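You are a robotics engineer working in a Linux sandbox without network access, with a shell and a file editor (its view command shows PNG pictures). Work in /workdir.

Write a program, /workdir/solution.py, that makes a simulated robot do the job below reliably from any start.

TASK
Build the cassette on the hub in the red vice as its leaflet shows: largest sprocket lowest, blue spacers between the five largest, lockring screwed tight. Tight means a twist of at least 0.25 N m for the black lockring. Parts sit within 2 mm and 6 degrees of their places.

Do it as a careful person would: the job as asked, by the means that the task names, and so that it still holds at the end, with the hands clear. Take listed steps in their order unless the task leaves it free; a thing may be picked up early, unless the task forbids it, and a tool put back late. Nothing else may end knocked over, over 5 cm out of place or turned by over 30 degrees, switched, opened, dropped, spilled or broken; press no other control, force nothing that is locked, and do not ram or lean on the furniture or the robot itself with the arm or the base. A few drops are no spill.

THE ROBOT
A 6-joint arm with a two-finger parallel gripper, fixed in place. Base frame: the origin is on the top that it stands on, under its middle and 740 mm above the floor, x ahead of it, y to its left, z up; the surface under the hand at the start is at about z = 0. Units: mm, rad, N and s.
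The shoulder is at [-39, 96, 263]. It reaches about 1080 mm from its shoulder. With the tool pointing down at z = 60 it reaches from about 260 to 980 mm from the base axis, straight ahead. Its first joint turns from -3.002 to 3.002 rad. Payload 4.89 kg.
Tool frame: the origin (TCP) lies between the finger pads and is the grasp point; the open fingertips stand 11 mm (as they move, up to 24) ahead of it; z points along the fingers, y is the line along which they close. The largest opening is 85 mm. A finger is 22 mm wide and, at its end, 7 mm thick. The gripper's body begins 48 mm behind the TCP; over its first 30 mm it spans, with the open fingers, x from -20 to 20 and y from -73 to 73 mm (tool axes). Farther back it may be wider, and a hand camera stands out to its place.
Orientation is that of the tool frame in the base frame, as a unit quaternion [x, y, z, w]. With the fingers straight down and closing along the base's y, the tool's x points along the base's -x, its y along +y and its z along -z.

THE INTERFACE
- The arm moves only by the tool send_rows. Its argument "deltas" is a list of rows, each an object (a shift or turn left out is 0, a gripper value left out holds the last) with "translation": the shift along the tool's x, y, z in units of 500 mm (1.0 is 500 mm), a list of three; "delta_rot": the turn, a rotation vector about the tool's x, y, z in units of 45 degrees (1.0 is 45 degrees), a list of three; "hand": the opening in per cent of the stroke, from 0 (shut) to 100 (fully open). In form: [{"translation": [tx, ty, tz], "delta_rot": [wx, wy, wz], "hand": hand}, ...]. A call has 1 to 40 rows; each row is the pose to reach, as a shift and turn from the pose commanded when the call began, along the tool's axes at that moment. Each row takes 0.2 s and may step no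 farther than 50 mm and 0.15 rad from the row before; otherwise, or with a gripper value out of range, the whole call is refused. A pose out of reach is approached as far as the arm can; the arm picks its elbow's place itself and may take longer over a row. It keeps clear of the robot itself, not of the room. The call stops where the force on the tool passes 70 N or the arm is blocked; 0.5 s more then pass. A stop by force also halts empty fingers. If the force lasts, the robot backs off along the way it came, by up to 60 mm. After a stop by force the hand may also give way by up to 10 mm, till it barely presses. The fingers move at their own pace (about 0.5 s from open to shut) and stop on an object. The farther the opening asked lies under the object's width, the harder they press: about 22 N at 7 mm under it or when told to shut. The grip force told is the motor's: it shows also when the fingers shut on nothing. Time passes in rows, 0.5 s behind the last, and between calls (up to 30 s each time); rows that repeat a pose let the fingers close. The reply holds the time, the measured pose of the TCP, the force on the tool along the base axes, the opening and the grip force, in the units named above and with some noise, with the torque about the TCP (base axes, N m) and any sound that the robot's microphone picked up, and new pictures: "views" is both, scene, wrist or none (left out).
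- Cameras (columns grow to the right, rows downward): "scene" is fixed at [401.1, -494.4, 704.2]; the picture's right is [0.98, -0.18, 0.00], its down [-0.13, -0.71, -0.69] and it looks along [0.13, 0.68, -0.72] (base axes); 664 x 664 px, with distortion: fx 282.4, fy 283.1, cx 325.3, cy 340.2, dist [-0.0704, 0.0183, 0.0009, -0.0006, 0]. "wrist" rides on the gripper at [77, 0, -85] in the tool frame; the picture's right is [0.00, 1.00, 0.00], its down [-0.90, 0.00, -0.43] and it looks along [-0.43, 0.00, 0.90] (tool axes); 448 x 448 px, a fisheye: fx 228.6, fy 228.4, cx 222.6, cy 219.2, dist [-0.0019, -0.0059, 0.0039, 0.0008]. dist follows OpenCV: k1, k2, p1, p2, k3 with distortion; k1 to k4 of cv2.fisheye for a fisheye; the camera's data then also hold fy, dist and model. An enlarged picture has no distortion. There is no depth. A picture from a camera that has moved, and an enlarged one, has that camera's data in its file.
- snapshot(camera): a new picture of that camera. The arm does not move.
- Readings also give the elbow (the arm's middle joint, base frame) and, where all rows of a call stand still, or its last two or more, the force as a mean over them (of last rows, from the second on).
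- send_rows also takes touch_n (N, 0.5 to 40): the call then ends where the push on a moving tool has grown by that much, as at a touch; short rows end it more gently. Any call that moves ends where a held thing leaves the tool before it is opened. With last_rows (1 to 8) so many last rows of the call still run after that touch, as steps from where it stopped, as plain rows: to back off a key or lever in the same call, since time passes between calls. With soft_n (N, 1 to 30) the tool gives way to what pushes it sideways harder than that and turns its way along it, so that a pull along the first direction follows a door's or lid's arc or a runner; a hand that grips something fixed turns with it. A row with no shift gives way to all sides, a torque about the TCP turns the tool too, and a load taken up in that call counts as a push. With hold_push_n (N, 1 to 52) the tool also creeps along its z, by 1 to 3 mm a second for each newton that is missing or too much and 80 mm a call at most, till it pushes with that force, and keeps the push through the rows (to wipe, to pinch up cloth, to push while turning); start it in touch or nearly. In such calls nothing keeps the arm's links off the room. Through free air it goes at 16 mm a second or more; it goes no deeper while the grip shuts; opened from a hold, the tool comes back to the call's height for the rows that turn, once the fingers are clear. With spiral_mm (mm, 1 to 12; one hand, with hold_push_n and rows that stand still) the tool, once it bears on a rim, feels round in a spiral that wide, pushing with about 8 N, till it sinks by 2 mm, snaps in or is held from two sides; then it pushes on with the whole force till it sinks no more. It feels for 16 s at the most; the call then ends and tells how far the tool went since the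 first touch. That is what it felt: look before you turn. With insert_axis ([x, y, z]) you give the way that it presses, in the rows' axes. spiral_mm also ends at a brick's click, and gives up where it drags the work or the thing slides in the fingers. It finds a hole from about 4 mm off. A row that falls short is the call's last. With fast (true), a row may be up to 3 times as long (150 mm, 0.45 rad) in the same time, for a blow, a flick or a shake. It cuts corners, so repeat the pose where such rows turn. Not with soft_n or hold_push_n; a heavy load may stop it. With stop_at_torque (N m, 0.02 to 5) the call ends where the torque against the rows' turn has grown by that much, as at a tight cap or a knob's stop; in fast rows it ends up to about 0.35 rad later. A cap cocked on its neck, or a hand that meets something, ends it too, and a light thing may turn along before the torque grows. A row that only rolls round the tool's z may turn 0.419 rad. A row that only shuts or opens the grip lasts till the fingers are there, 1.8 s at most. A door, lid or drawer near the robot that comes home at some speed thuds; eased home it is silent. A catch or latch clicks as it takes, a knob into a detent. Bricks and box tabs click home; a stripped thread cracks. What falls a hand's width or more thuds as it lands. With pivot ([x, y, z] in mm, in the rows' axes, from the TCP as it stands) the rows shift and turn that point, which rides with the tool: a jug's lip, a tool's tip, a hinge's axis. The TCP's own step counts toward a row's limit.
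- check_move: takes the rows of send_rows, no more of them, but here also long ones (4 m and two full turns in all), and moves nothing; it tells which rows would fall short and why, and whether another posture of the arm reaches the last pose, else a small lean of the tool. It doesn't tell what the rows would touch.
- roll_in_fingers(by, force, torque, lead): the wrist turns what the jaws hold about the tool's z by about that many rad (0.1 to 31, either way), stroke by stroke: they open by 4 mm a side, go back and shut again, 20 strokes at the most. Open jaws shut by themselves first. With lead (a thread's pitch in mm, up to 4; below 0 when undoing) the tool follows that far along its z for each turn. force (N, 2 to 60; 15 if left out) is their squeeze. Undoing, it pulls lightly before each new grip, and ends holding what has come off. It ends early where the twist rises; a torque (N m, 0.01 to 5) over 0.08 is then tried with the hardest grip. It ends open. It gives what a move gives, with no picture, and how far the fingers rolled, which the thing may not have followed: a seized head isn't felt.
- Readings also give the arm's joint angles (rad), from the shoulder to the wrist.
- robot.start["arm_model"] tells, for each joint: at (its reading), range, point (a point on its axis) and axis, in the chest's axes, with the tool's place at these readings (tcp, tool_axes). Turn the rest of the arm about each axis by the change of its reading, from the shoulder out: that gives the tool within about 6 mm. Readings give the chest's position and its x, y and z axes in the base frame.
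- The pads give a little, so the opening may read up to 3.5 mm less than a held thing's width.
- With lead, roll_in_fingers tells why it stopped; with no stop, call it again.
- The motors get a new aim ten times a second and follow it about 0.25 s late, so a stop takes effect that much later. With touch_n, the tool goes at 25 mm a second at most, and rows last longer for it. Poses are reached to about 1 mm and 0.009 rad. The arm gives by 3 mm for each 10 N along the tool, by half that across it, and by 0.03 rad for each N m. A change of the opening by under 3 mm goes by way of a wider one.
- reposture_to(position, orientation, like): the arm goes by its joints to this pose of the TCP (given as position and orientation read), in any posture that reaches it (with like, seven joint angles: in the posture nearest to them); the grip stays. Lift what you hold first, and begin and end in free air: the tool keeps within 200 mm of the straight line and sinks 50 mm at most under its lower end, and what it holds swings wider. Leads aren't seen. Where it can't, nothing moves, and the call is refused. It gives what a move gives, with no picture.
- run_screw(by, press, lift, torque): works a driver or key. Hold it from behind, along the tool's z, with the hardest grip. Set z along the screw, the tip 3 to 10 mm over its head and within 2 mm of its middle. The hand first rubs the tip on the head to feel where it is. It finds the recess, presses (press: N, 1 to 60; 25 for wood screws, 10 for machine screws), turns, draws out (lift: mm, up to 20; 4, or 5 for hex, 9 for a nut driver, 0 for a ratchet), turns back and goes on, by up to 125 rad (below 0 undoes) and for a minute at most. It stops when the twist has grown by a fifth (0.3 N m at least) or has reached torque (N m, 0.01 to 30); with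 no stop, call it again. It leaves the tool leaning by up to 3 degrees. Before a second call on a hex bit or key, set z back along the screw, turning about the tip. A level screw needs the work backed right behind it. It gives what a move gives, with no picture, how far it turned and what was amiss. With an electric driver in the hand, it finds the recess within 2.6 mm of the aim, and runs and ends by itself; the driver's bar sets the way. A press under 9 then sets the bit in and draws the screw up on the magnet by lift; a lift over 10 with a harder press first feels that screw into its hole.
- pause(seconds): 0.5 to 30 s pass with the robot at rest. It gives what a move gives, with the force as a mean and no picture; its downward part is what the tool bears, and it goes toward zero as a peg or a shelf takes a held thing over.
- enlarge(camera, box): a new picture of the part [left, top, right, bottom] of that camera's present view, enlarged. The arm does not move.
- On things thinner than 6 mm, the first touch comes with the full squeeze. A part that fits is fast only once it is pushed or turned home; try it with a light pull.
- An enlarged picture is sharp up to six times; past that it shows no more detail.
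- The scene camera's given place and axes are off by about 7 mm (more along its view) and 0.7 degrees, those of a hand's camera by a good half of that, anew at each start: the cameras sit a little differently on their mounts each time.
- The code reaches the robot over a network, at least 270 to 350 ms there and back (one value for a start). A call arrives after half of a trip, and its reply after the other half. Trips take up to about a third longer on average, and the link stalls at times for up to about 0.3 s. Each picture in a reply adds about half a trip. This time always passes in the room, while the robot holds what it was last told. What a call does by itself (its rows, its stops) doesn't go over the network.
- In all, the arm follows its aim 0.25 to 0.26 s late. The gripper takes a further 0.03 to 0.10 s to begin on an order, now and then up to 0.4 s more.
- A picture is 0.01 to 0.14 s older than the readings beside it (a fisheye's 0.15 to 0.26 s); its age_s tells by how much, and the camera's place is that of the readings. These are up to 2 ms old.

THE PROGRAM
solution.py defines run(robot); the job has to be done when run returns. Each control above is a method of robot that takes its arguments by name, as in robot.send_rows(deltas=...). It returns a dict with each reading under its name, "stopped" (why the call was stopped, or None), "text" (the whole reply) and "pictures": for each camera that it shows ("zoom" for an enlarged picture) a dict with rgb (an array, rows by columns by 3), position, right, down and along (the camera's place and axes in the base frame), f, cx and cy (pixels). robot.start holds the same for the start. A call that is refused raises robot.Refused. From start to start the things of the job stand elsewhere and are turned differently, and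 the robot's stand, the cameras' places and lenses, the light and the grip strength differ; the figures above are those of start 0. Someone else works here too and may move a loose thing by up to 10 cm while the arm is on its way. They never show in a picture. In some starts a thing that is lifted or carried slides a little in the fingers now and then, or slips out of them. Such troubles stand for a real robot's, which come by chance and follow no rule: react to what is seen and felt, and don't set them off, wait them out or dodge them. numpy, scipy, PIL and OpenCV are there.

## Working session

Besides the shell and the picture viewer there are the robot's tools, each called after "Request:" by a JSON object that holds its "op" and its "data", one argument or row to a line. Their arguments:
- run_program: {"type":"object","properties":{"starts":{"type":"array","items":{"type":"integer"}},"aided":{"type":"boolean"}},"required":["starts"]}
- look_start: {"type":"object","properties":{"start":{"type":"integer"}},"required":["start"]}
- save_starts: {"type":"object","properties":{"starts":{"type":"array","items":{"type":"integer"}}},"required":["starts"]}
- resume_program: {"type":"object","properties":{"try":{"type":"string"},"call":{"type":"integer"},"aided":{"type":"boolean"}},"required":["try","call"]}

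Start 0 reads:
time: 0.0
position: [305.6, 447.6, 408.2]
orientation: [0.001, 1.0, 0.0, 0.0]
contact_force: [-0.6, 0.0, 1.2]
torque: [0.01, -0.01, 0.02]
finger_gap: 85.3
grip_force: 0.0
joint angles: [0.805, 0.007, 0.0, 1.662, 1.667, 1.571, 0.805]
elbow: [58.2, 7.2, 688.2]
chest position: [-0.0, 0.0, 262.8]
chest axes: [[1.0, -0.0004, 0.0], [0.0004, 1.0, 0.0], [0.0, 0.0, 1.0]]
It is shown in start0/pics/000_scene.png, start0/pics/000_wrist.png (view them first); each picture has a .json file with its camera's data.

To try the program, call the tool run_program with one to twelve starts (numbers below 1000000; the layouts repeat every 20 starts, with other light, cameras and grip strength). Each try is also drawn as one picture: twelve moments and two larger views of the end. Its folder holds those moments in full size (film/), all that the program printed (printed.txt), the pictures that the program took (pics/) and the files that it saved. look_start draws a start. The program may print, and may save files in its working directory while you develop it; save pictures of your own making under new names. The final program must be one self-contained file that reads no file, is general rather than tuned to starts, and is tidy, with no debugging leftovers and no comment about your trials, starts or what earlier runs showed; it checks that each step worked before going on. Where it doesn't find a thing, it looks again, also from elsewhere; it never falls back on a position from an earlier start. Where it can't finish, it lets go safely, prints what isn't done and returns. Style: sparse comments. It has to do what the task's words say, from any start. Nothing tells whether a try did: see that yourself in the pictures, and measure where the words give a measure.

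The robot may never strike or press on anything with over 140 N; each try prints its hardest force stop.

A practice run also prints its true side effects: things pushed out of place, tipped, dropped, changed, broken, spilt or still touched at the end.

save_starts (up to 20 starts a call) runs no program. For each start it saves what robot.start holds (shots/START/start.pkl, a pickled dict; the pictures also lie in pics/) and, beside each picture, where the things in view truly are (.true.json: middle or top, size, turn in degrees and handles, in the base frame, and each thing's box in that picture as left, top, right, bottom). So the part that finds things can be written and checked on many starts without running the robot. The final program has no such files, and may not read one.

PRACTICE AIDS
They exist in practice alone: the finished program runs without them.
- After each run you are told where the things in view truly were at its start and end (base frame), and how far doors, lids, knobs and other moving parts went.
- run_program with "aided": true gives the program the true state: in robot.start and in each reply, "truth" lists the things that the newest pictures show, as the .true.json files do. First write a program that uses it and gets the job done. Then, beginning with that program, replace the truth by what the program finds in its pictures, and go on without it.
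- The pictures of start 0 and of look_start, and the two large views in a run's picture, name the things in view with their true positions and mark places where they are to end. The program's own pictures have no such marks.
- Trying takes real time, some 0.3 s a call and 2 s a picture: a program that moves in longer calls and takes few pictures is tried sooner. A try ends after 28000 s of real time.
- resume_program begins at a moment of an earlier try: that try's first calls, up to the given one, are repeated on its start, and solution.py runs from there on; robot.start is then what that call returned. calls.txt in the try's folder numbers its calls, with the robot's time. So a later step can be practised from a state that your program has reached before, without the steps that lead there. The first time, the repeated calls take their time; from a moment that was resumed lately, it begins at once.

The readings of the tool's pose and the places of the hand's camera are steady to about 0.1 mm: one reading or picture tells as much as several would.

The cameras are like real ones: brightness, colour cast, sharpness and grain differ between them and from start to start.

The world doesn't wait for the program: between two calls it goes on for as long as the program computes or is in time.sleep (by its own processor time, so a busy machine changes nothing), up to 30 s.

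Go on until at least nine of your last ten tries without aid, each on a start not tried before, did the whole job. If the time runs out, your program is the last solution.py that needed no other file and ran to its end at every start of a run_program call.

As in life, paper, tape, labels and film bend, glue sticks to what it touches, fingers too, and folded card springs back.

```bash
cd /workdir; ls -laR . | head -50; cat start0/pics/*.json; nproc; free -g; python3 -c "import cv2, scipy, numpy; print(cv2.__version__, scipy.__version__, numpy.__version__)"; python3 --version
```

```text
.:
total 16
drwxr-xr-x  4 agent agent 4096 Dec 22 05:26 .
drwxr-xr-x 22 root  root  4096 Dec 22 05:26 ..
drwxr-xr-x  2 agent agent 4096 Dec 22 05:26 pics
drwxr-xr-x  3 agent agent 4096 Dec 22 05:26 start0

./pics:
total 8
drwxr-xr-x 2 agent agent 4096 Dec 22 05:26 .
drwxr-xr-x 4 agent agent 4096 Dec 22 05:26 ..

./start0:
total 12
drwxr-xr-x 3 agent agent 4096 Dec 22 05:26 .
drwxr-xr-x 4 agent agent 4096 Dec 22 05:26 ..
drwxr-xr-x 2 agent agent 4096 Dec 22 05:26 pics

./start0/pics:
total 860
drwxr-xr-x 2 agent agent   4096 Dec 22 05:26 .
drwxr-xr-x 3 agent agent   4096 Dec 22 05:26 ..
-rw-r--r-- 1 agent agent    275 Jan  1  1970 000_scene.json
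-rw-r--r-- 1 agent agent 577491 Jan  1  1970 000_scene.png
-rw-r--r-- 1 agent agent    271 Jan  1  1970 000_wrist.json
-rw-r--r-- 1 agent agent 282934 Jan  1  1970 000_wrist.png
{"position": [401.1, -494.4, 704.2], "right": [0.9832, -0.1823, 0.0], "down": [-0.1313, -0.7078, -0.6941], "along": [0.1266, 0.6825, -0.7198], "f": 282.4, "cx": 325.3, "cy": 340.2, "fy": 283.1, "dist": [-0.0704, 0.0183, 0.0009, -0.0006, 0], "model": "radial", "age_s": 0.051}{"position": [229.1, 447.8, 492.4], "right": [0.0025, 1.0, -0.0001], "down": [0.9021, -0.0022, 0.4314], "along": [0.4314, -0.0012, -0.9021], "f": 228.6, "cx": 222.6, "cy": 219.2, "fy": 228.4, "dist": [-0.0019, -0.0059, 0.0039, 0.0008], "model": "fisheye", "age_s": 0.211}2
               total        used        free      shared  buff/cache   available
Mem:               3           0           3           0           0           3
Swap:              0           0           0
4.12.0 1.16.1 2.3.5
Python 3.13.15
```

View /workdir/start0/pics/000_scene.png

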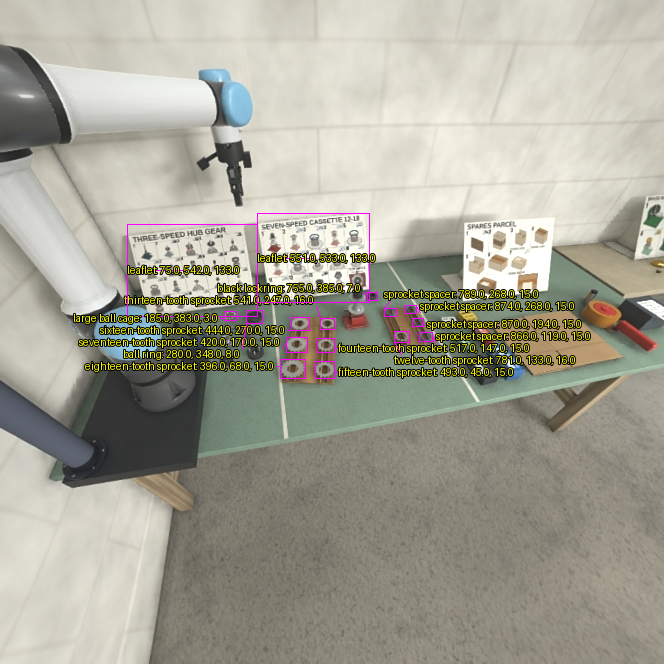

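View /workdir/start0/pics/000_wrist.png

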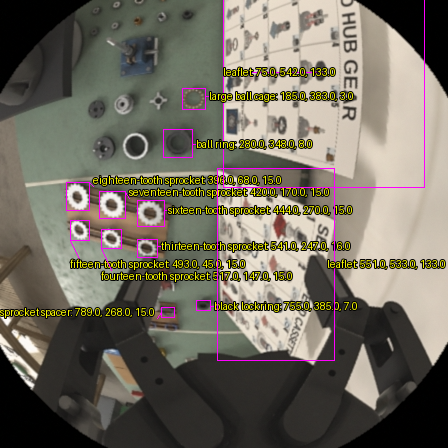

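Request:
{"op": "save_starts", "data": {
  "starts": [0,1,2,3,4,5,6,7,8,9,10,11,12,13,14,15,16,17,18,19]
}}

```text
shots/0: start.pkl, pics/000_scene.true.json, pics/000_wrist.true.json
shots/1: start.pkl, pics/000_scene.true.json, pics/000_wrist.true.json
shots/2: start.pkl, pics/000_scene.true.json, pics/000_wrist.true.json
shots/3: start.pkl, pics/000_scene.true.json, pics/000_wrist.true.json
shots/4: start.pkl, pics/000_scene.true.json, pics/000_wrist.true.json
shots/5: start.pkl, pics/000_scene.true.json, pics/000_wrist.true.json
shots/6: start.pkl, pics/000_scene.true.json, pics/000_wrist.true.json
shots/7: start.pkl, pics/000_scene.true.json, pics/000_wrist.true.json
shots/8: start.pkl, pics/000_scene.true.json, pics/000_wrist.true.json
shots/9: start.pkl, pics/000_scene.true.json, pics/000_wrist.true.json
shots/10: start.pkl, pics/000_scene.true.json, pics/000_wrist.true.json
shots/11: start.pkl, pics/000_scene.true.json, pics/000_wrist.true.json
shots/12: start.pkl, pics/000_scene.true.json, pics/000_wrist.true.json
shots/13: start.pkl, pics/000_scene.true.json, pics/000_wrist.true.json
shots/14: start.pkl, pics/000_scene.true.json, pics/000_wrist.true.json
shots/15: start.pkl, pics/000_scene.true.json, pics/000_wrist.true.json
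shots/16: start.pkl, pics/000_scene.true.json, pics/000_wrist.true.json
shots/17: start.pkl, pics/000_scene.true.json, pics/000_wrist.true.json
shots/18: start.pkl, pics/000_scene.true.json, pics/000_wrist.true.json
shots/19: start.pkl, pics/000_scene.true.json, pics/000_wrist.true.json
```

```bash
cd /workdir; ls -R shots/0; cat shots/0/pics/000_scene.true.json; echo; python3 -c "
import pickle
s=pickle.load(open('shots/0/start.pkl','rb'))
for k,v in s.items():
    if k=='pictures':
        for c,p in v.items():
            print(c,{a:(b if a!='rgb' else b.shape) for a,b in p.items()})
    else: print(k,v)
"
```

```text
shots/0:
pics
start.pkl

shots/0/pics:
000_scene.json
000_scene.png
000_scene.true.json
000_wrist.json
000_wrist.png
000_wrist.true.json
{"time_s": 0.0, "things": [{"name": "eighteen-tooth sprocket", "centre": [396.0, 68.0, 15.0], "size": [74.0, 73.0, 2.0], "yaw": -13.0, "tilt": 1, "foot_top_z": [13.0, 16.0], "box": [280, 359, 305, 378]}, {"name": "sprocket spacer", "centre": [789.0, 268.0, 15.0], "size": [42.0, 40.0, 3.0], "yaw": -3.0, "tilt": 0, "foot_top_z": [14.0, 17.0], "box": [384, 308, 396, 316]}, {"name": "seventeen-tooth sprocket", "centre": [420.0, 170.0, 15.0], "size": [70.0, 69.0, 2.0], "yaw": -13.0, "tilt": 1, "foot_top_z": [13.0, 16.0], "box": [286, 337, 307, 352]}, {"name": "sprocket spacer", "centre": [866.0, 119.0, 15.0], "size": [42.0, 40.0, 3.0], "yaw": -3.0, "tilt": 0, "foot_top_z": [14.0, 17.0], "box": [419, 332, 432, 341]}, {"name": "sixteen-tooth sprocket", "centre": [444.0, 270.0, 15.0], "size": [66.0, 65.0, 2.0], "yaw": -13.0, "tilt": 1, "foot_top_z": [13.0, 16.0], "box": [291, 317, 309, 330]}, {"name": "sprocket spacer", "centre": [870.0, 194.0, 15.0], "size": [42.0, 40.0, 3.0], "yaw": -3.0, "tilt": 0, "foot_top_z": [14.0, 17.0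], "box": [412, 318, 423, 326]}, {"name": "fifteen-tooth sprocket", "centre": [493.0, 45.0, 15.0], "size": [62.0, 61.0, 2.0], "yaw": -13.0, "tilt": 1, "foot_top_z": [13.0, 16.0], "box": [315, 361, 334, 378]}, {"name": "sprocket spacer", "centre": [874.0, 268.0, 15.0], "size": [42.0, 40.0, 3.0], "yaw": -3.0, "tilt": 0, "foot_top_z": [14.0, 17.0], "box": [405, 305, 416, 313]}, {"name": "fourteen-tooth sprocket", "centre": [517.0, 147.0, 15.0], "size": [58.0, 57.0, 2.0], "yaw": -13.0, "tilt": 1, "foot_top_z": [14.0, 16.0], "box": [317, 338, 334, 352]}, {"name": "thirteen-tooth sprocket", "centre": [541.0, 247.0, 16.0], "size": [54.0, 53.0, 5.0], "yaw": -13.0, "tilt": 1, "foot_top_z": [14.0, 19.0], "box": [320, 318, 334, 329]}, {"name": "twelve-tooth sprocket", "centre": [781.0, 133.0, 16.0], "size": [50.0, 50.0, 5.0], "yaw": -3.0, "tilt": 1, "foot_top_z": [14.0, 19.0], "box": [394, 331, 409, 342]}, {"name": "black lockring", "centre": [755.0, 385.0, 7.0], "size": [41.0, 41.0, 13.0], "yaw": 18.0, "tilt": 0, "foot_top_z": [0.0, 13.0], "box": [367, 292, 377, 300]}, {"name": "leaflet", "centre": [75.0, 542.0, 133.0], "size": [420.0, 193.0, 265.0], "yaw": 0.0, "tilt": 0, "foot_top_z": [0.0, 265.0], "box": [127, 224, 257, 316]}, {"name": "ball ring", "centre": [280.0, 348.0, 8.0], "size": [58.0, 58.0, 16.0], "yaw": 0.0, "tilt": 0, "foot_top_z": [0.0, 16.0], "box": [246, 310, 262, 323]}, {"name": "leaflet", "centre": [551.0, 533.0, 133.0], "size": [420.0, 193.0, 265.0], "yaw": 1.0, "tilt": 0, "foot_top_z": [0.0, 265.0], "box": [257, 213, 369, 302]}, {"name": "large ball cage", "centre": [185.0, 383.0, 3.0], "size": [46.0, 46.0, 6.0], "yaw": 0.0, "tilt": 0, "foot_top_z": [0.0, 6.0], "box": [224, 311, 236, 320]}]}
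stopped None
text time: 0.0
position: [305.6, 447.6, 408.2]
orientation: [0.001, 1.0, 0.0, 0.0]
contact_force: [-0.6, 0.0, 1.2]
torque: [0.01, -0.01, 0.02]
finger_gap: 85.3
grip_force: 0.0
joint angles: [0.805, 0.007, 0.0, 1.662, 1.667, 1.571, 0.805]
elbow: [58.2, 7.2, 688.2]
chest position: [-0.0, 0.0, 262.8]
chest axes: [[1.0, -0.0004, 0.0], [0.0004, 1.0, 0.0], [0.0, 0.0, 1.0]]
time 0.0
position [305.6, 447.6, 408.2]
orientation [0.001, 1.0, 0.0, 0.0]
contact_force [-0.6, 0.0, 1.2]
torque [0.01, -0.01, 0.02]
finger_gap 85.3
grip_force 0.0
joint angles [0.805, 0.007, 0.0, 1.662, 1.667, 1.571, 0.805]
elbow [58.2, 7.2, 688.2]
chest position [-0.0, 0.0, 262.8]
chest axes [[1.0, -0.0004, 0.0], [0.0004, 1.0, 0.0], [0.0, 0.0, 1.0]]
scene {'position': array([ 401.1, -494.4,  704.2]), 'right': array([ 0.9832, -0.1823,  0.    ]), 'down': array([-0.1313, -0.7078, -0.6941]), 'along': array([ 0.1266,  0.6825, -0.7198]), 'f': 282.4, 'cx': 325.3, 'cy': 340.2, 'fy': 283.1, 'dist': array([-0.0704,  0.0183,  0.0009, -0.0006,  0.    ]), 'model': 'radial', 'age_s': 0.051, 'rgb': (664, 664, 3)}
wrist {'position': array([229.1, 447.8, 492.4]), 'right': array([ 2.5e-03,  1.0e+00, -1.0e-04]), 'down': array([ 0.9021, -0.0022,  0.4314]), 'along': array([ 0.4314, -0.0012, -0.9021]), 'f': 228.6, 'cx': 222.6, 'cy': 219.2, 'fy': 228.4, 'dist': array([-0.0019, -0.0059,  0.0039,  0.0008]), 'model': 'fisheye', 'age_s': 0.211, 'rgb': (448, 448, 3)}
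arm_model {'at': [0.8039, 0.00628, 0.0, 1.66086, 1.66714, 1.5708, 0.8046], 'range': [[-2.96706, 2.96706], [-1.65806, 1.95477], [0.0, 0.0], [0.03491, 2.86234], [-1.15192, 4.76475], [-2.96706, 2.96706], [-3.05433, 3.05433]], 'point': [[60.0, 0.0, 0.0], [-39.4, 95.8, 0.0], [-39.4, 95.8, 0.0], [56.8, 6.8, 425.0], [327.6, 287.7, 387.3], [236.2, 375.9, 387.3], [305.5, 447.9, 287.3]], 'axis': [[0.0, 0.0, 1.0], [-0.72, 0.694, 0.0], [0.0, 0.0, 0.0], [-0.72, 0.694, 0.0], [0.72, -0.694, 0.0], [-0.694, -0.72, 0.0001], [-0.0001, -0.0001, -1.0]], 'slides': [False, False, False, False, False, False, False], 'tcp': [305.5, 447.9, 145.3], 'tool_axes': [[-1.0, 0.0008, 0.0001], [0.0008, 1.0, -0.0001], [-0.0001, -0.0001, -1.0]]}
```

```bash
cd /workdir; mkdir -p tmp; python3 -c "
import pickle, numpy as np, cv2, json
ims=[];ws=[]
for i in range(20):
    s=pickle.load(open(f'shots/{i}/start.pkl','rb'))
    p=s['pictures']['scene']
    print(i,s['position'],s['orientation'],s['joint angles'],p['position'],p['along'],p['f'],p['rgb'].shape,p['model'], s['chest position'])
    w=s['pictures']['wrist']
    print('    ',w['position']-s['position'],w['along'],w['f'],w['rgb'].shape,w['model'],w['dist'], s['finger_gap'])
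    ims.append(cv2.resize(p['rgb'],(664,664)));ws.append(cv2.resize(w['rgb'],(448,448)))
for k in range(0,20,6):
    L=ims[k:k+6]
    while len(L)<6:L.append(L[0]*0)
    cv2.imwrite(f'tmp/sc{k}.png',np.vstack([np.hstack(L[:3]),np.hstack(L[3:])])[...,::-1])
cv2.imwrite('tmp/w.png',np.vstack([np.hstack(ws[k:k+5]) for k in range(0,20,5)])[...,::-1])
"
```

```text
0 [305.6, 447.6, 408.2] [0.001, 1.0, 0.0, 0.0] [0.805, 0.007, 0.0, 1.662, 1.667, 1.571, 0.805] [ 401.1 -494.4  704.2] [ 0.1266  0.6825 -0.7198] 282.4 (664, 664, 3) radial [-0.0, 0.0, 262.8]
     [-76.5   0.2  84.2] [ 0.4314 -0.0012 -0.9021] 228.6 (448, 448, 3) fisheye [-0.0019 -0.0059  0.0039  0.0008] 85.3
1 [212.3, 480.5, 365.9] [0.0, 1.0, 0.0, 0.0] [0.995, 0.007, 0.0, 1.77, 1.777, 1.571, 0.995] [398.8 500.6 702. ] [-0.1529  0.08   -0.985 ] 315.6 (664, 664, 3) radial [-0.2, -0.4, 263.1]
     [-76.4   0.1  84.1] [ 4.299e-01  4.000e-04 -9.029e-01] 228.6 (448, 448, 3) fisheye [-0.0019 -0.0059  0.0039  0.0008] 85.1
2 [238.7, 530.5, 334.5] [0.0, 1.0, 0.0, 0.0] [1.004, 0.157, 0.0, 1.688, 1.845, 1.571, 1.004] [ 401.5 -492.   550.2] [0.1894 0.9817 0.0173] 283.3 (664, 664, 3) radial [-0.5, -0.3, 262.8]
     [-77.2  -0.4  84.2] [ 4.314e-01 -4.000e-04 -9.021e-01] 228.6 (448, 448, 3) fisheye [-0.0019 -0.0059  0.0039  0.0008] 85.3
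3 [417.8, -159.7, 382.9] [0.001, 1.0, 0.0, 0.0] [-0.768, -0.29, 0.0, 1.976, 1.688, 1.571, -0.768] [ 59.2 494.3 702.7] [ 0.705  -0.4361 -0.5593] 279.9 (664, 664, 3) radial [-0.1, -0.0, 262.8]
     [-76.8   0.1  84.3] [ 4.294e-01  6.000e-04 -9.031e-01] 228.6 (448, 448, 3) fisheye [-0.0019 -0.0059  0.0039  0.0008] 85.3
4 [575.5, 149.4, 414.3] [0.0, 1.0, 0.0, 0.0] [0.03, 0.07, 0.0, 1.581, 1.649, 1.571, 0.03] [223.9 647.5 703.3] [ 0.4842 -0.3055 -0.8199] 268.0 (664, 664, 3) radial [-0.4, -0.3, 263.1]
     [-76.5  -0.2  83.5] [ 4.293e-01 -5.000e-04 -9.031e-01] 228.6 (448, 448, 3) fisheye [-0.0019 -0.0059  0.0039  0.0008] 85.3
5 [548.1, -6.7, 408.9] [0.0, 1.0, 0.0, 0.0] [-0.291, -0.049, 0.0, 1.714, 1.663, 1.571, -0.291] [ 222.5 -643.2  706.2] [ 0.2999  0.8312 -0.4682] 342.0 (664, 664, 3) radial [-0.2, -0.2, 263.2]
     [-76.6   0.4  84.2] [ 4.299e-01  3.000e-04 -9.029e-01] 228.6 (448, 448, 3) fisheye [-0.0019 -0.0059  0.0039  0.0008] 84.9
6 [309.1, 532.5, 422.5] [0.0, 1.0, 0.0, 0.0] [0.902, 0.192, 0.0, 1.421, 1.611, 1.571, 0.902] [  53.2 -492.5  548.9] [ 0.3922  0.909  -0.1413] 325.3 (664, 664, 3) radial [-0.7, 0.1, 263.0]
     [-76.5   0.   83.8] [ 4.308e-01  6.000e-04 -9.025e-01] 228.6 (448, 448, 3) fisheye [-0.0019 -0.0059  0.0039  0.0008] 85.2
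7 [345.1, 310.8, 348.4] [0.001, 1.0, 0.0, 0.0] [0.506, -0.194, 0.0, 1.995, 1.801, 1.571, 0.506] [  51.9 -492.3  548.4] [ 0.2328  0.9515 -0.2009] 281.3 (664, 664, 3) radial [0.1, -0.1, 263.0]
     [-76.9  -0.1  84.4] [ 4.309e-01 -4.000e-04 -9.024e-01] 228.6 (448, 448, 3) fisheye [-0.0019 -0.0059  0.0039  0.0008] 85.4
8 [383.2, 201.1, 426.8] [0.0, 1.0, 0.0, 0.001] [0.195, -0.325, 0.0, 1.887, 1.566, 1.571, 0.195] [ 224.3 -493.9  546.6] [ 0.518   0.7465 -0.4175] 325.8 (664, 664, 3) radial [-1.2, 0.0, 263.1]
     [-76.8  -0.1  84.1] [ 4.307e-01 -6.000e-04 -9.025e-01] 228.6 (448, 448, 3) fisheye [-0.0019 -0.0059  0.0039  0.0008] 85.1
9 [473.9, -39.9, 438.6] [0.0, 1.0, 0.0, 0.0] [-0.424, -0.234, 0.0, 1.794, 1.56, 1.571, -0.424] [ 221.  -641.9  549.6] [ 0.1313  0.9899 -0.0533] 313.9 (664, 664, 3) radial [0.1, -0.1, 263.0]
     [-77.4  -0.2  84.1] [ 4.311e-01 -8.000e-04 -9.023e-01] 228.6 (448, 448, 3) fisheye [-0.0019 -0.0059  0.0039  0.0008] 85.2
10 [227.2, 426.6, 397.5] [0.001, 1.0, 0.0, 0.0] [0.901, -0.12, 0.0, 1.806, 1.686, 1.571, 0.902] [ 401.6 -643.4  545.6] [ 0.2057  0.8171 -0.5385] 301.3 (664, 664, 3) radial [-0.0, 0.0, 263.1]
     [-77.    0.   84.3] [ 0.4294 -0.0024 -0.9031] 228.6 (448, 448, 3) fisheye [-0.0019 -0.0059  0.0039  0.0008] 85.3
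11 [223.0, 515.0, 430.9] [0.001, 1.0, 0.0, 0.0] [1.014, 0.073, 0.0, 1.532, 1.606, 1.571, 1.014] [ 401.1 -492.4  547.3] [ 0.1339  0.9326 -0.3353] 372.9 (664, 664, 3) radial [-0.1, -0.0, 263.0]
     [-76.8  -0.6  84.3] [ 4.295e-01 -7.000e-04 -9.030e-01] 228.6 (448, 448, 3) fisheye [-0.0019 -0.0059  0.0039  0.0008] 85.5
12 [326.0, 461.0, 351.2] [0.0, 1.0, 0.0, 0.0] [0.792, 0.082, 0.0, 1.73, 1.812, 1.571, 0.792] [221.9 648.5 702.3] [ 0.2315 -0.1915 -0.9538] 379.1 (664, 664, 3) radial [-0.5, -0.2, 262.9]
     [-76.5  -0.3  84.3] [ 4.313e-01 -6.000e-04 -9.022e-01] 228.6 (448, 448, 3) fisheye [-0.0019 -0.0059  0.0039  0.0008] 85.3
13 [502.7, -104.4, 348.5] [0.0, 1.0, 0.0, 0.0] [-0.531, -0.105, 0.0, 1.922, 1.817, 1.571, -0.531] [  55.  -494.1  707.4] [ 0.6096  0.7219 -0.3275] 342.4 (664, 664, 3) radial [-0.8, 0.0, 262.9]
     [-76.5  -0.1  84. ] [ 0.4313 -0.     -0.9022] 228.6 (448, 448, 3) fisheye [-0.0019 -0.0059  0.0039  0.0008] 85.1
14 [436.0, 85.5, 378.4] [0.0, 1.0, 0.0, 0.0] [-0.133, -0.302, 0.0, 1.997, 1.695, 1.571, -0.131] [  54.6 -495.4  705.1] [ 0.5631  0.5566 -0.6109] 311.9 (664, 664, 3) radial [-1.1, 0.1, 263.1]
     [-76.7   0.   84.1] [ 4.310e-01 -5.000e-04 -9.024e-01] 228.6 (448, 448, 3) fisheye [-0.0019 -0.0059  0.0039  0.0008] 85.3
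15 [374.8, 219.5, 365.1] [0.001, 1.0, 0.0, 0.0] [0.253, -0.304, 0.0, 2.032, 1.728, 1.571, 0.253] [401.5 495.8 703.3] [ 0.1924 -0.5212 -0.8314] 342.6 (664, 664, 3) radial [0.1, -0.2, 263.1]
     [-76.5   0.5  84.2] [ 4.304e-01 -9.000e-04 -9.026e-01] 228.6 (448, 448, 3) fisheye [-0.0019 -0.0059  0.0039  0.0008] 85.3
16 [274.3, 450.1, 406.0] [0.0, 1.0, 0.0, 0.0] [0.853, -0.023, 0.0, 1.695, 1.672, 1.571, 0.853] [221.  647.5 702.3] [ 0.1224 -0.3081 -0.9435] 362.4 (664, 664, 3) radial [-0.4, -0.3, 263.0]
     [-76.7  -0.1  84.4] [ 0.43    0.0015 -0.9029] 228.6 (448, 448, 3) fisheye [-0.0019 -0.0059  0.0039  0.0008] 85.2
17 [281.9, 398.1, 389.1] [0.001, 1.0, 0.0, 0.0] [0.764, -0.124, 0.0, 1.833, 1.709, 1.571, 0.766] [  51.5 -643.   706.1] [ 0.1821  0.8569 -0.4822] 335.3 (664, 664, 3) radial [0.2, -0.0, 263.2]
     [-77.1   0.3  84.1] [ 4.296e-01 -8.000e-04 -9.030e-01] 228.6 (448, 448, 3) fisheye [-0.0019 -0.0059  0.0039  0.0008] 85.4
18 [409.4, 383.8, 364.1] [0.0, 1.0, 0.0, 0.0] [0.571, 0.042, 0.0, 1.738, 1.78, 1.571, 0.572] [ 225.  -644.   547.6] [ 0.6056  0.7376 -0.2985] 289.7 (664, 664, 3) radial [0.2, 0.1, 262.9]
     [-76.6  -0.4  84.3] [ 4.306e-01 -8.000e-04 -9.025e-01] 228.6 (448, 448, 3) fisheye [-0.0019 -0.0059  0.0039  0.0008] 85.4
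19 [396.9, 306.1, 337.0] [0.0, 1.0, 0.0, 0.0] [0.438, -0.098, 0.0, 1.944, 1.847, 1.571, 0.44] [ 54.5 649.2 703.3] [ 0.5433 -0.1022 -0.8333] 279.3 (664, 664, 3) radial [-0.4, -0.4, 263.0]
     [-76.8   0.5  84.2] [ 4.305e-01 -2.000e-04 -9.026e-01] 228.6 (448, 448, 3) fisheye [-0.0019 -0.0059  0.0039  0.0008] 85.1
```

View /workdir/tmp/sc0.png

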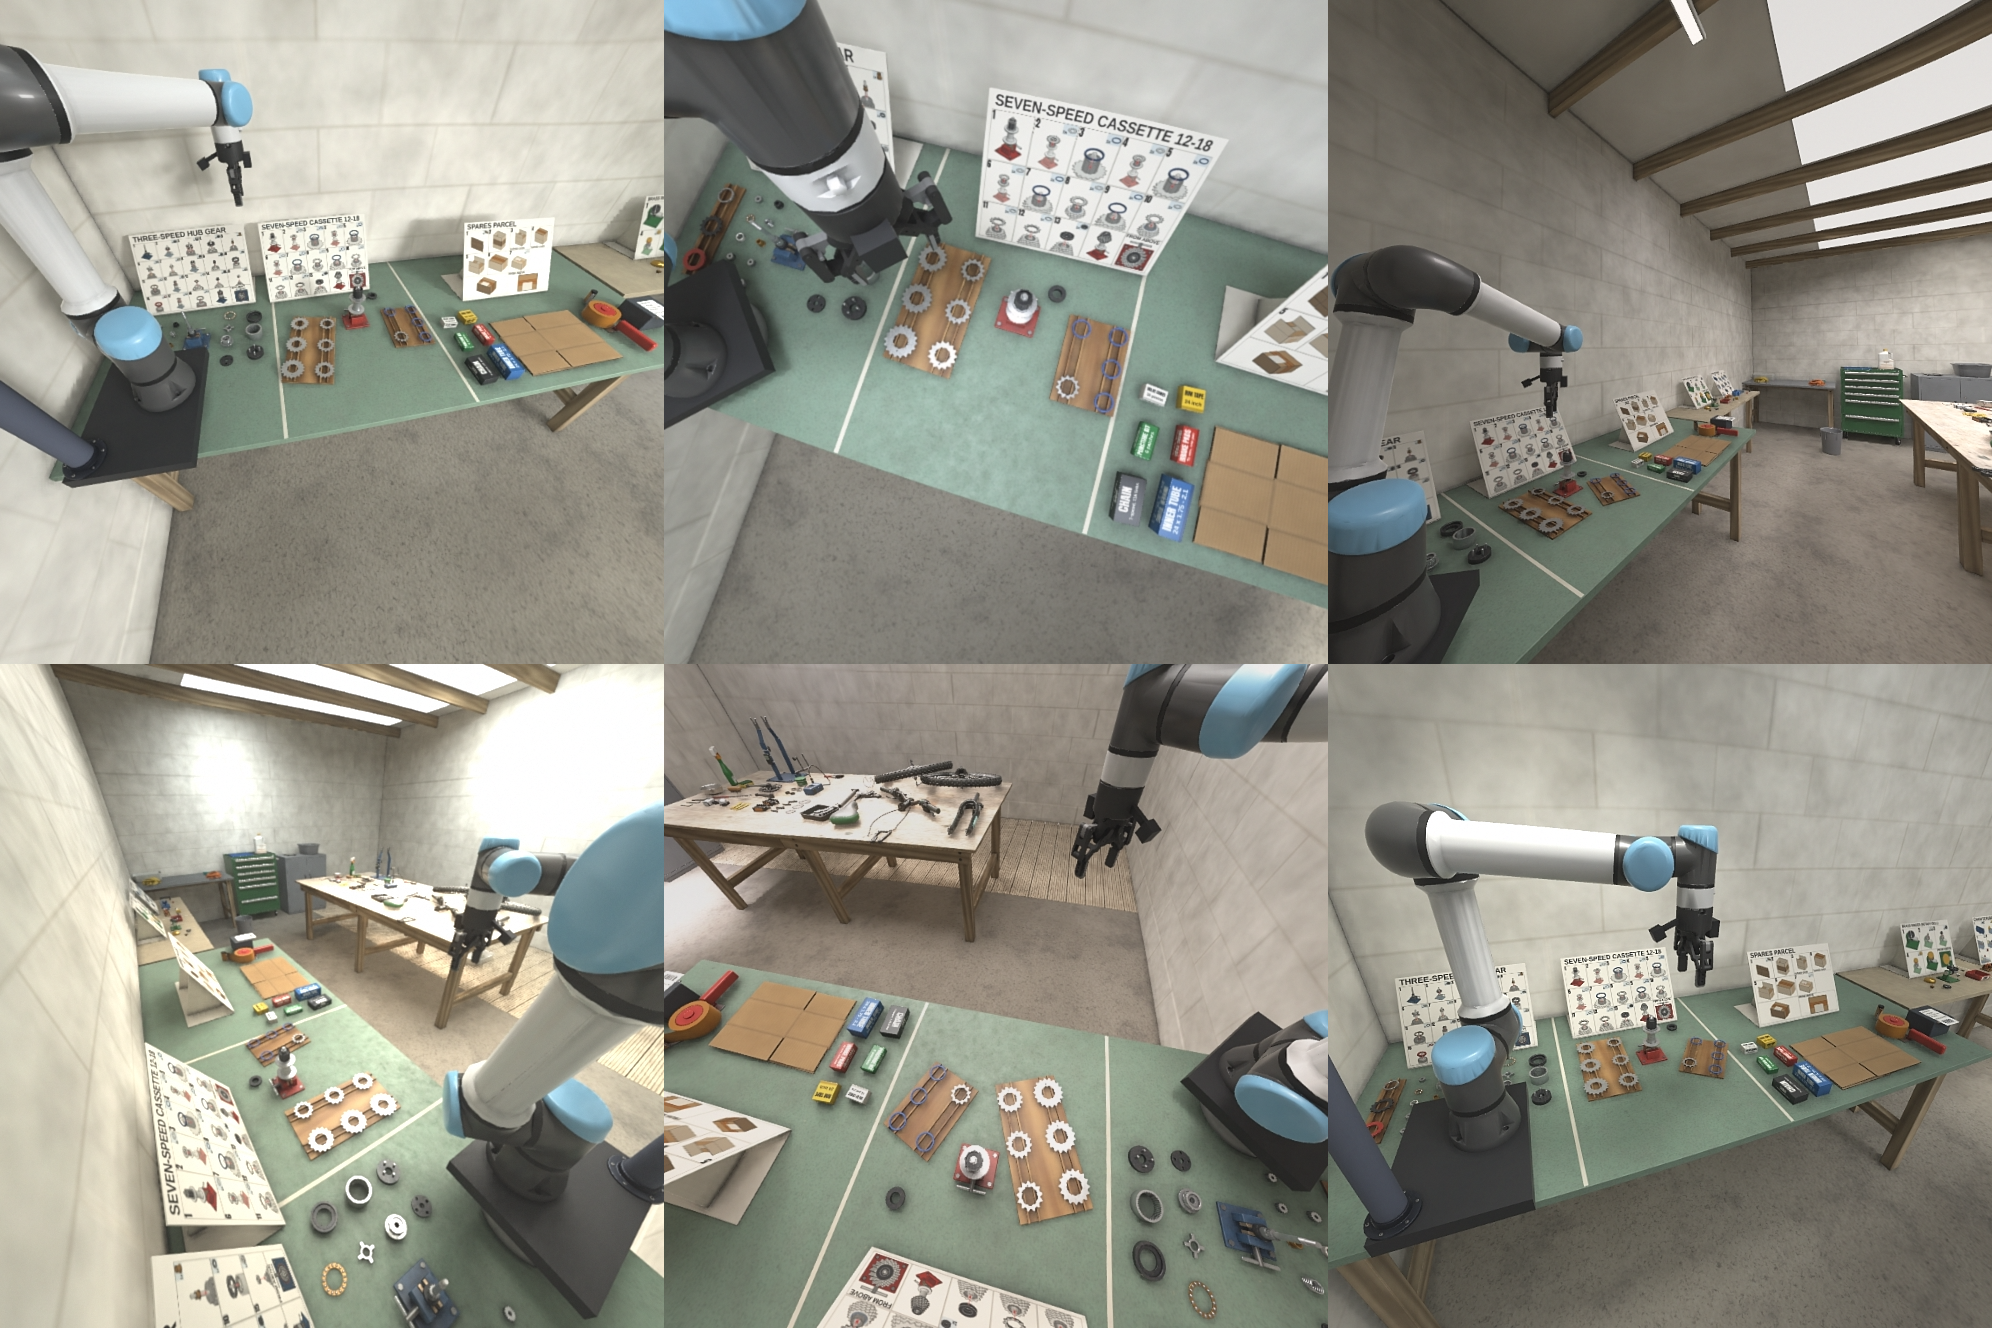

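```bash
cd /workdir; python3 -c "
import json
for i in range(20):
    d={}
    for c in ['scene','wrist']:
        for t in json.load(open(f'shots/{i}/pics/000_{c}.true.json'))['things']:
            d[(t['name'],tuple(t['centre']))]=t
    print(i,'; '.join(f\"{k[0].replace('-tooth sprocket','').replace('sprocket ','')} {[int(x) for x in k[1]]} {int(t['yaw'])}\" for k,t in sorted(d.items()) if any(w in k[0] for w in ['sprocket','lockring','leaflet','hub','vice','tray'])))
    if i==0: names=set()
    names|={k[0] for k in d}
print(names)
"
```

```text
0 black lockring [755, 385, 7] 18; eighteen [396, 68, 15] -13; fifteen [493, 45, 15] -13; fourteen [517, 147, 15] -13; leaflet [75, 542, 133] 0; leaflet [551, 533, 133] 1; seventeen [420, 170, 15] -13; sixteen [444, 270, 15] -13; spacer [789, 268, 15] -3; spacer [866, 119, 15] -3; spacer [870, 194, 15] -3; spacer [874, 268, 15] -3; thirteen [541, 247, 16] -13; twelve [781, 133, 16] -3
1 black lockring [273, 748, 7] 42; eighteen [204, 382, 15] 44; fifteen [276, 450, 15] 44; fourteen [204, 527, 15] 44; seventeen [131, 458, 15] 44; sixteen [61, 532, 15] 44; rest [168, 492, 7] 44; spacer [371, 753, 15] 46; spacer [426, 817, 15] 46; spacer [480, 765, 15] 46; spacer [534, 713, 15] 46; thirteen [133, 601, 16] 44; twelve [468, 659, 16] 46
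2 black lockring [324, 764, 7] 107; eighteen [249, 405, 15] 45; fifteen [319, 476, 15] 45; fourteen [245, 550, 15] 45; seventeen [174, 479, 15] 45; sixteen [101, 551, 15] 45; rest [210, 514, 7] 45; spacer [383, 676, 15] 18; spacer [462, 707, 15] 18; spacer [486, 636, 15] 18; spacer [509, 565, 15] 18; thirteen [171, 622, 16] 45; twelve [425, 547, 16] 18
3 black lockring [659, 393, 7] 27; eighteen [380, 107, 15] -1; fifteen [480, 106, 15] -1; fourteen [481, 211, 15] -1; seventeen [381, 212, 15] -1; sixteen [383, 315, 15] -1; spacer [742, 321, 16] 8; spacer [825, 338, 16] 8; spacer [836, 264, 16] 8; spacer [847, 190, 16] 8; thirteen [483, 314, 16] -1; twelve [761, 187, 16] 8
4 black lockring [315, 822, 7] -50; eighteen [318, 403, 15] 67; fifteen [357, 495, 15] 67; fourteen [261, 537, 15] 67; seventeen [222, 445, 15] 67; sixteen [127, 485, 15] 67; spacer [382, 718, 15] 23; spacer [458, 756, 15] 23; spacer [487, 687, 15] 23; spacer [516, 618, 15] 23; thirteen [166, 577, 16] 67; twelve [434, 594, 16] 23
5 black lockring [685, 399, 7] 33; eighteen [338, 154, 15] -2; fifteen [438, 151, 15] -2; fourteen [441, 256, 15] -2; seventeen [342, 259, 15] -2; sixteen [345, 362, 15] -2; spacer [714, 106, 15] -35; spacer [727, 274, 15] -35; spacer [757, 168, 15] -35; spacer [800, 229, 15] -35; thirteen [445, 359, 16] -2; twelve [650, 163, 16] -35
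6 black lockring [790, 313, 7] -19; eighteen [471, 91, 15] 13; fifteen [569, 113, 15] 13; fourteen [546, 215, 15] 13; leaflet [74, 542, 133] 0; seventeen [448, 194, 15] 13; sixteen [426, 294, 15] 13; spacer [674, 180, 15] 17; spacer [753, 210, 15] 17; spacer [776, 139, 15] 17; spacer [798, 67, 15] 17; thirteen [523, 316, 16] 13; twelve [714, 51, 16] 17
7 black lockring [775, 435, 7] -6; eighteen [365, 197, 15] 12; fifteen [462, 217, 15] 12; fourteen [441, 320, 15] 12; seventeen [343, 300, 15] 12; sixteen [322, 401, 15] 12; rest [392, 310, 7] 12; spacer [728, 318, 16] -18; spacer [763, 154, 16] -18; spacer [787, 225, 16] -18; spacer [810, 297, 16] -18; thirteen [420, 421, 16] 12; twelve [686, 190, 16] -18
8 black lockring [717, 359, 7] 15; eighteen [431, 27, 15] 27; fifteen [520, 72, 15] 27; fourteen [472, 166, 15] 27; seventeen [383, 120, 15] 27; sixteen [336, 212, 15] 27; rest [427, 143, 7] 27; spacer [746, 269, 16] -16; spacer [789, 107, 16] -16; spacer [809, 179, 16] -16; spacer [829, 251, 16] -16; thirteen [425, 258, 16] 27; twelve [710, 139, 16] -16
9 black lockring [688, 447, 7] 16; eighteen [278, 225, 15] -23; fifteen [370, 186, 15] -23; fourteen [411, 283, 15] -23; seventeen [319, 322, 15] -23; sixteen [359, 417, 15] -23; spacer [670, 267, 15] 9; spacer [753, 285, 15] 9; spacer [764, 211, 15] 9; spacer [776, 137, 15] 9; thirteen [451, 377, 16] -23; twelve [690, 134, 16] 9
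10 black lockring [772, 368, 7] -14; eighteen [392, 112, 15] -16; fifteen [488, 84, 15] -16; fourteen [517, 185, 15] -16; leaflet [75, 542, 133] 0; seventeen [421, 213, 15] -16; sixteen [449, 312, 15] -16; spacer [789, 275, 15] 9; spacer [873, 294, 15] 9; spacer [884, 220, 15] 9; spacer [896, 146, 15] 9; thirteen [545, 285, 16] -16; twelve [811, 142, 16] 9
11 black lockring [674, 383, 7] 162; eighteen [349, 146, 15] 3; fifteen [449, 152, 15] 3; fourteen [443, 256, 15] 3; leaflet [25, 542, 133] 0; seventeen [343, 251, 15] 3; sixteen [337, 354, 15] 3; spacer [768, 102, 16] -35; spacer [780, 269, 16] -35; spacer [811, 163, 16] -35; spacer [853, 225, 16] -35; thirteen [437, 359, 16] 3; twelve [704, 158, 16] -35
12 black lockring [352, 751, 7] 70; eighteen [282, 416, 15] 56; fifteen [338, 499, 15] 56; fourteen [251, 558, 15] 56; seventeen [195, 475, 15] 56; sixteen [109, 533, 15] 56; rest [223, 517, 7] 56; spacer [400, 680, 15] 32; spacer [469, 730, 15] 32; spacer [509, 666, 15] 32; spacer [549, 603, 15] 32; thirteen [165, 616, 16] 56; twelve [472, 566, 16] 32
13 black lockring [876, 340, 7] 10; eighteen [438, 63, 15] 15; fifteen [535, 89, 15] 15; fourteen [507, 191, 15] 15; seventeen [411, 164, 15] 15; sixteen [384, 264, 15] 15; rest [459, 177, 7] 15; spacer [809, 254, 15] -29; spacer [814, 86, 15] -29; spacer [850, 152, 15] -29; spacer [886, 218, 15] -29; thirteen [480, 290, 16] 15; twelve [744, 136, 16] -29
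14 black lockring [623, 394, 7] -112; eighteen [355, 153, 15] -6; fifteen [455, 144, 15] -6; fourteen [465, 248, 15] -6; seventeen [366, 258, 15] -6; sixteen [376, 360, 15] -6; rest [416, 253, 7] -6; spacer [706, 296, 16] -21; spacer [734, 131, 16] -21; spacer [761, 201, 16] -21; spacer [787, 271, 16] -21; thirteen [475, 351, 16] -6; twelve [658, 170, 16] -21
15 black lockring [679, 380, 7] 9; eighteen [396, 96, 15] 11; fifteen [494, 116, 15] 11; fourteen [473, 219, 15] 11; seventeen [375, 199, 15] 11; sixteen [354, 300, 15] 11; rest [424, 209, 7] 11; spacer [719, 292, 16] -7; spacer [787, 138, 16] -7; spacer [796, 212, 16] -7; spacer [804, 287, 16] -7; thirteen [452, 320, 16] 11; twelve [704, 158, 16] -7
16 black lockring [276, 778, 7] 63; eighteen [281, 399, 15] 64; fifteen [324, 489, 15] 64; fourteen [230, 535, 15] 64; seventeen [186, 445, 15] 64; sixteen [94, 490, 15] 64; rest [208, 490, 7] 64; spacer [351, 703, 15] 52; spacer [399, 773, 15] 52; spacer [458, 727, 15] 52; spacer [517, 681, 15] 52; thirteen [137, 580, 16] 64; twelve [457, 620, 16] 52
17 black lockring [811, 368, 7] -30; eighteen [393, 109, 15] 10; fifteen [491, 127, 15] 10; fourteen [473, 231, 15] 10; leaflet [517, 543, 133] -1; seventeen [374, 213, 15] 10; sixteen [356, 314, 15] 10; spacer [737, 225, 16] -19; spacer [770, 60, 16] -19; spacer [794, 131, 16] -19; spacer [819, 202, 16] -19; thirteen [454, 332, 16] 10; twelve [693, 98, 16] -19
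18 black lockring [692, 307, 7] -32; eighteen [371, 121, 15] 15; fifteen [467, 147, 15] 15; fourteen [441, 248, 15] 15; leaflet [550, 526, 133] -1; seventeen [344, 223, 15] 15; sixteen [318, 323, 15] 15; rest [392, 236, 7] 15; spacer [650, 197, 15] -8; spacer [715, 42, 15] -8; spacer [725, 116, 15] -8; spacer [735, 190, 15] -8; thirteen [415, 348, 16] 15; twelve [632, 63, 16] -8
19 black lockring [310, 870, 7] 57; eighteen [178, 416, 15] 31; fifteen [263, 468, 15] 31; fourteen [209, 557, 15] 31; seventeen [123, 505, 15] 31; sixteen [70, 593, 15] 31; spacer [382, 666, 15] 65; spacer [414, 745, 15] 65; spacer [482, 713, 15] 65; spacer [550, 680, 15] 65; thirteen [155, 645, 16] 31; twelve [504, 608, 16] 65
{'sprocket spacer', 'black lockring', 'ball ring', 'fourteen-tooth sprocket', 'seventeen-tooth sprocket', 'sprocket rest', 'fifteen-tooth sprocket', 'eighteen-tooth sprocket', 'twelve-tooth sprocket', 'thirteen-tooth sprocket', 'gear ring', 'spacer rest', 'sixteen-tooth sprocket', 'large ball cage', 'leaflet', 'sliding clutch', 'planet cage'}
```

```bash
cd /workdir; mkdir -p dev; cat > dev/base.py <<'EOF'
import math, pickle
import numpy as np
import cv2
from scipy.spatial.transform import Rotation as Rot

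DOWN = np.diag([-1.0, 1.0, -1.0])

def down(yaw, pitch=0.0):
    return Rot.from_euler('z', yaw).as_matrix() @ DOWN @ Rot.from_euler('y', pitch).as_matrix()

class Arm:
    def __init__(s, robot):
        s.r = robot
        s.take(robot.start)
        s.p, s.R = s.mp.copy(), s.mR.copy()
    def take(s, rep):
        s.last = rep
        s.mp = np.array(rep['position'], float)
        s.mR = Rot.from_quat(rep['orientation']).as_matrix()
        return rep
    def rows(s, poses, hand=None):
        out = []
        for p, R in poses:
            row = {'translation': (s.R.T @ (p - s.p) / 500).tolist(),
                   'delta_rot': (Rot.from_matrix(s.R.T @ R).as_rotvec() / (math.pi / 4)).tolist()}
            if hand is not None: row['hand'] = float(hand)
            out.append(row)
        return out
    def move(s, p, R=None, hand=None, step=45, rstep=0.14, hold=0, **kw):
        p = np.array(p, float); R = s.R if R is None else R
        rv = Rot.from_matrix(s.R.T @ R).as_rotvec()
        n = max(1, math.ceil(np.linalg.norm(p - s.p) / step), math.ceil(np.linalg.norm(rv) / rstep))
        poses = [(s.p + (p - s.p) * k / n, s.R @ Rot.from_rotvec(rv * k / n).as_matrix()) for k in range(1, n + 1)] + [(p, R)] * hold
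        while poses:
            part, poses = poses[:40], poses[40:]
            rep = s.take(s.r.send_rows(deltas=s.rows(part, hand), **kw))
            if rep['stopped']:
                s.p, s.R = s.mp.copy(), s.mR.copy()
                break
            s.p, s.R = part[-1]
        return rep
EOF
cat > dev/e1.py <<'EOF'
def run(robot):
    a = Arm(robot)
    P = {}
    def snap(n):
        r = robot.snapshot(camera='wrist'); P[n] = r['pictures']['wrist']; print(n, r['text'])
    def zoom(n, box, cam='wrist'):
        r = robot.enlarge(camera=cam, box=box); P[n] = r['pictures']['zoom']; print(n, r['text'], {k:v for k,v in P[n].items() if k!='rgb'})
    zoom('s1', [250, 205, 380, 335], 'scene')
    zoom('s2', [330, 265, 390, 335], 'scene')
    r = a.move([550, 330, 330], down(math.pi/2, -0.6)); print(r['text'])
    snap('leaf')
    zoom('l0', [60, 40, 388, 368])
    zoom('l1', [60, 60, 224, 224]); zoom('l2', [224, 60, 388, 224]); zoom('l3', [60, 200, 224, 364]); zoom('l4', [224, 200, 388, 364])
    r = a.move([600, 250, 300], down(0, 0.0)); print(r['text'])
    snap('ov')
    r = a.move([600, 250, 300], down(0, 0.44)); print(r['text'])
    snap('ov2')
    zoom('ov2z', [112, 112, 336, 336])
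    pickle.dump(P, open('P.pkl', 'wb'))
EOF
cat dev/base.py dev/e1.py > solution.py
```

```text
(no output)
```

Request:
{"op": "run_program", "data": {
  "starts": [0],
  "aided": true
}}

```text
start 0: the program ran to its end; ended at 14 s after 14 calls; force stops 0; side effects: none; picture: runs/002_start0/film.png
truly, at the start (base frame, mm): eighteen-tooth sprocket middle [396.0, 68.0, 15.0], turned -13.0 degrees; sprocket spacer middle [789.0, 268.0, 15.0], turned -3.0 degrees; seventeen-tooth sprocket middle [420.0, 170.0, 15.0], turned -13.0 degrees; sprocket spacer middle [866.0, 119.0, 15.0], turned -3.0 degrees; sixteen-tooth sprocket middle [444.0, 270.0, 15.0], turned -13.0 degrees; sprocket spacer middle [870.0, 194.0, 15.0], turned -3.0 degrees; fifteen-tooth sprocket middle [493.0, 45.0, 15.0], turned -13.0 degrees; sprocket spacer middle [874.0, 268.0, 15.0], turned -3.0 degrees; fourteen-tooth sprocket middle [517.0, 147.0, 15.0], turned -13.0 degrees; thirteen-tooth sprocket middle [541.0, 247.0, 16.0], turned -13.0 degrees; twelve-tooth sprocket middle [781.0, 133.0, 16.0], turned -3.0 degrees; black lockring middle [755.0, 385.0, 7.0], turned 18.0 degrees; leaflet middle [75.0, 542.0, 133.0], turned 0.0 degrees; ball ring middle [280.0, 348.0, 8.0], turned 0.0 degrees; leaflet middle [551.0, 533.0, 133.0], turned 1.0 degrees; large ball cage middle [185.0, 383.0, 3.0], turned 0.0 degrees
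truly, at the end (base frame, mm): eighteen-tooth sprocket middle [396.0, 68.0, 15.0], turned -13.0 degrees; sprocket spacer middle [789.0, 268.0, 15.0], turned -3.0 degrees; seventeen-tooth sprocket middle [420.0, 170.0, 15.0], turned -13.0 degrees; sprocket spacer middle [866.0, 119.0, 15.0], turned -3.0 degrees; sixteen-tooth sprocket middle [444.0, 270.0, 15.0], turned -13.0 degrees; sprocket spacer middle [870.0, 194.0, 15.0], turned -3.0 degrees; fifteen-tooth sprocket middle [493.0, 45.0, 15.0], turned -13.0 degrees; sprocket spacer middle [874.0, 268.0, 15.0], turned -3.0 degrees; fourteen-tooth sprocket middle [517.0, 147.0, 15.0], turned -13.0 degrees; thirteen-tooth sprocket middle [541.0, 247.0, 16.0], turned -13.0 degrees; twelve-tooth sprocket middle [781.0, 133.0, 16.0], turned -3.0 degrees; black lockring middle [755.0, 385.0, 7.0], turned 18.0 degrees; sprocket rest middle [469.0, 159.0, 7.0], turned -13.0 degrees; leaflet middle [551.0, 533.0, 133.0], turned 1.0 degrees; spacer rest middle [827.0, 196.0, 7.0], turned -3.0 degrees; gear ring middle [280.0, 258.0, 15.0], turned 0.0 degrees
rray([549.5, 219.6, 355.8]), 'right': array([-1.0e+00, -6.0e-04, -4.3e-03]), 'down': array([-0.0039,  0.5011,  0.8654]), 'along': array([ 0.0016,  0.8654, -0.5011]), 'f': 183.4, 'cx': 220.6, 'cy': 256.1, 'age_s': 0.218}
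l1 1.75 times; it has an f, cx and cy of its own {'position': array([549.5, 219.6, 355.8]), 'right': array([-1.0e+00, -5.0e-04, -4.2e-03]), 'down': array([-0.0038,  0.501 ,  0.8654]), 'along': array([ 0.0016,  0.8655, -0.501 ]), 'f': 400.9, 'cx': 444.8, 'cy': 436.7, 'age_s': 0.21}
l2 1.73 times; it has an f, cx and cy of its own {'position': array([549.5, 219.6, 355.8]), 'right': array([-1.0e+00, -5.0e-04, -4.1e-03]), 'down': array([-0.0038,  0.501 ,  0.8655]), 'along': array([ 0.0016,  0.8655, -0.501 ]), 'f': 394.9, 'cx': -2.7, 'cy': 435.8, 'age_s': 0.238}
l3 1.84 times; it has an f, cx and cy of its own {'position': array([549.5, 219.6, 355.8]), 'right': array([-1.0e+00, -5.0e-04, -4.1e-03]), 'down': array([-0.0037,  0.501 ,  0.8655]), 'along': array([ 0.0016,  0.8655, -0.501 ]), 'f': 421.2, 'cx': 444.9, 'cy': 47.1, 'age_s': 0.233}
l4 1.82 times; it has an f, cx and cy of its own {'position': array([549.5, 219.6, 355.8]), 'right': array([-1.0e+00, -5.0e-04, -4.1e-03]), 'down': array([-0.0037,  0.501 ,  0.8655]), 'along': array([ 0.0016,  0.8655, -0.501 ]), 'f': 415.2, 'cx': -2.8, 'cy': 47.8, 'age_s': 0.224}
time: 11.0
position: [601.1, 249.5, 300.4]
orientation: [-0.002, 1.0, 0.0, 0.002]
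contact_force: [-0.6, 0.0, 0.0]
torque: [-0.04, -0.03, -0.02]
finger_gap: 85.3
grip_force: 0.0
joint angles: [0.206, 0.262, 0.0, 1.651, 1.916, 1.571, 0.201]
elbow: [168.6, 28.7, 671.1]
joints allow a turn about the tool's z of: [2.793, -3.142]
chest position: [-0.0, 0.0, 262.8]
chest axes: [[1.0, 0.0, 0.0], [0.0, 1.0, 0.0], [0.0, 0.0, 1.0]]
ov taken
time: 13.2
position: [600.7, 250.9, 301.0]
orientation: [0.0, 0.976, 0.0, -0.217]
contact_force: [0.1, -0.8, 0.3]
torque: [0.01, -0.02, -0.03]
finger_gap: 85.3
grip_force: 0.0
joint angles: [0.176, 0.496, 0.0, 1.269, 1.332, 1.496, 0.161]
elbow: [257.6, 43.7, 636.3]
joints allow a turn about the tool's z of: [2.793, -3.142]
chest position: [-0.0, 0.0, 262.8]
chest axes: [[1.0, 0.0, 0.0], [0.0, 1.0, 0.0], [0.0, 0.0, 1.0]]
ov2 taken
ov2z 1.65 times; it has an f, cx and cy of its own {'position': array([567.4, 251.1, 409.9]), 'right': array([1.7e-03, 1.0e+00, 7.0e-04]), 'down': array([ 1.    , -0.0017,  0.0057]), 'along': array([ 5.7e-03,  7.0e-04, -1.0e+00]), 'f': 377.1, 'cx': 220.5, 'cy': 212.2, 'age_s': 0.208}
```

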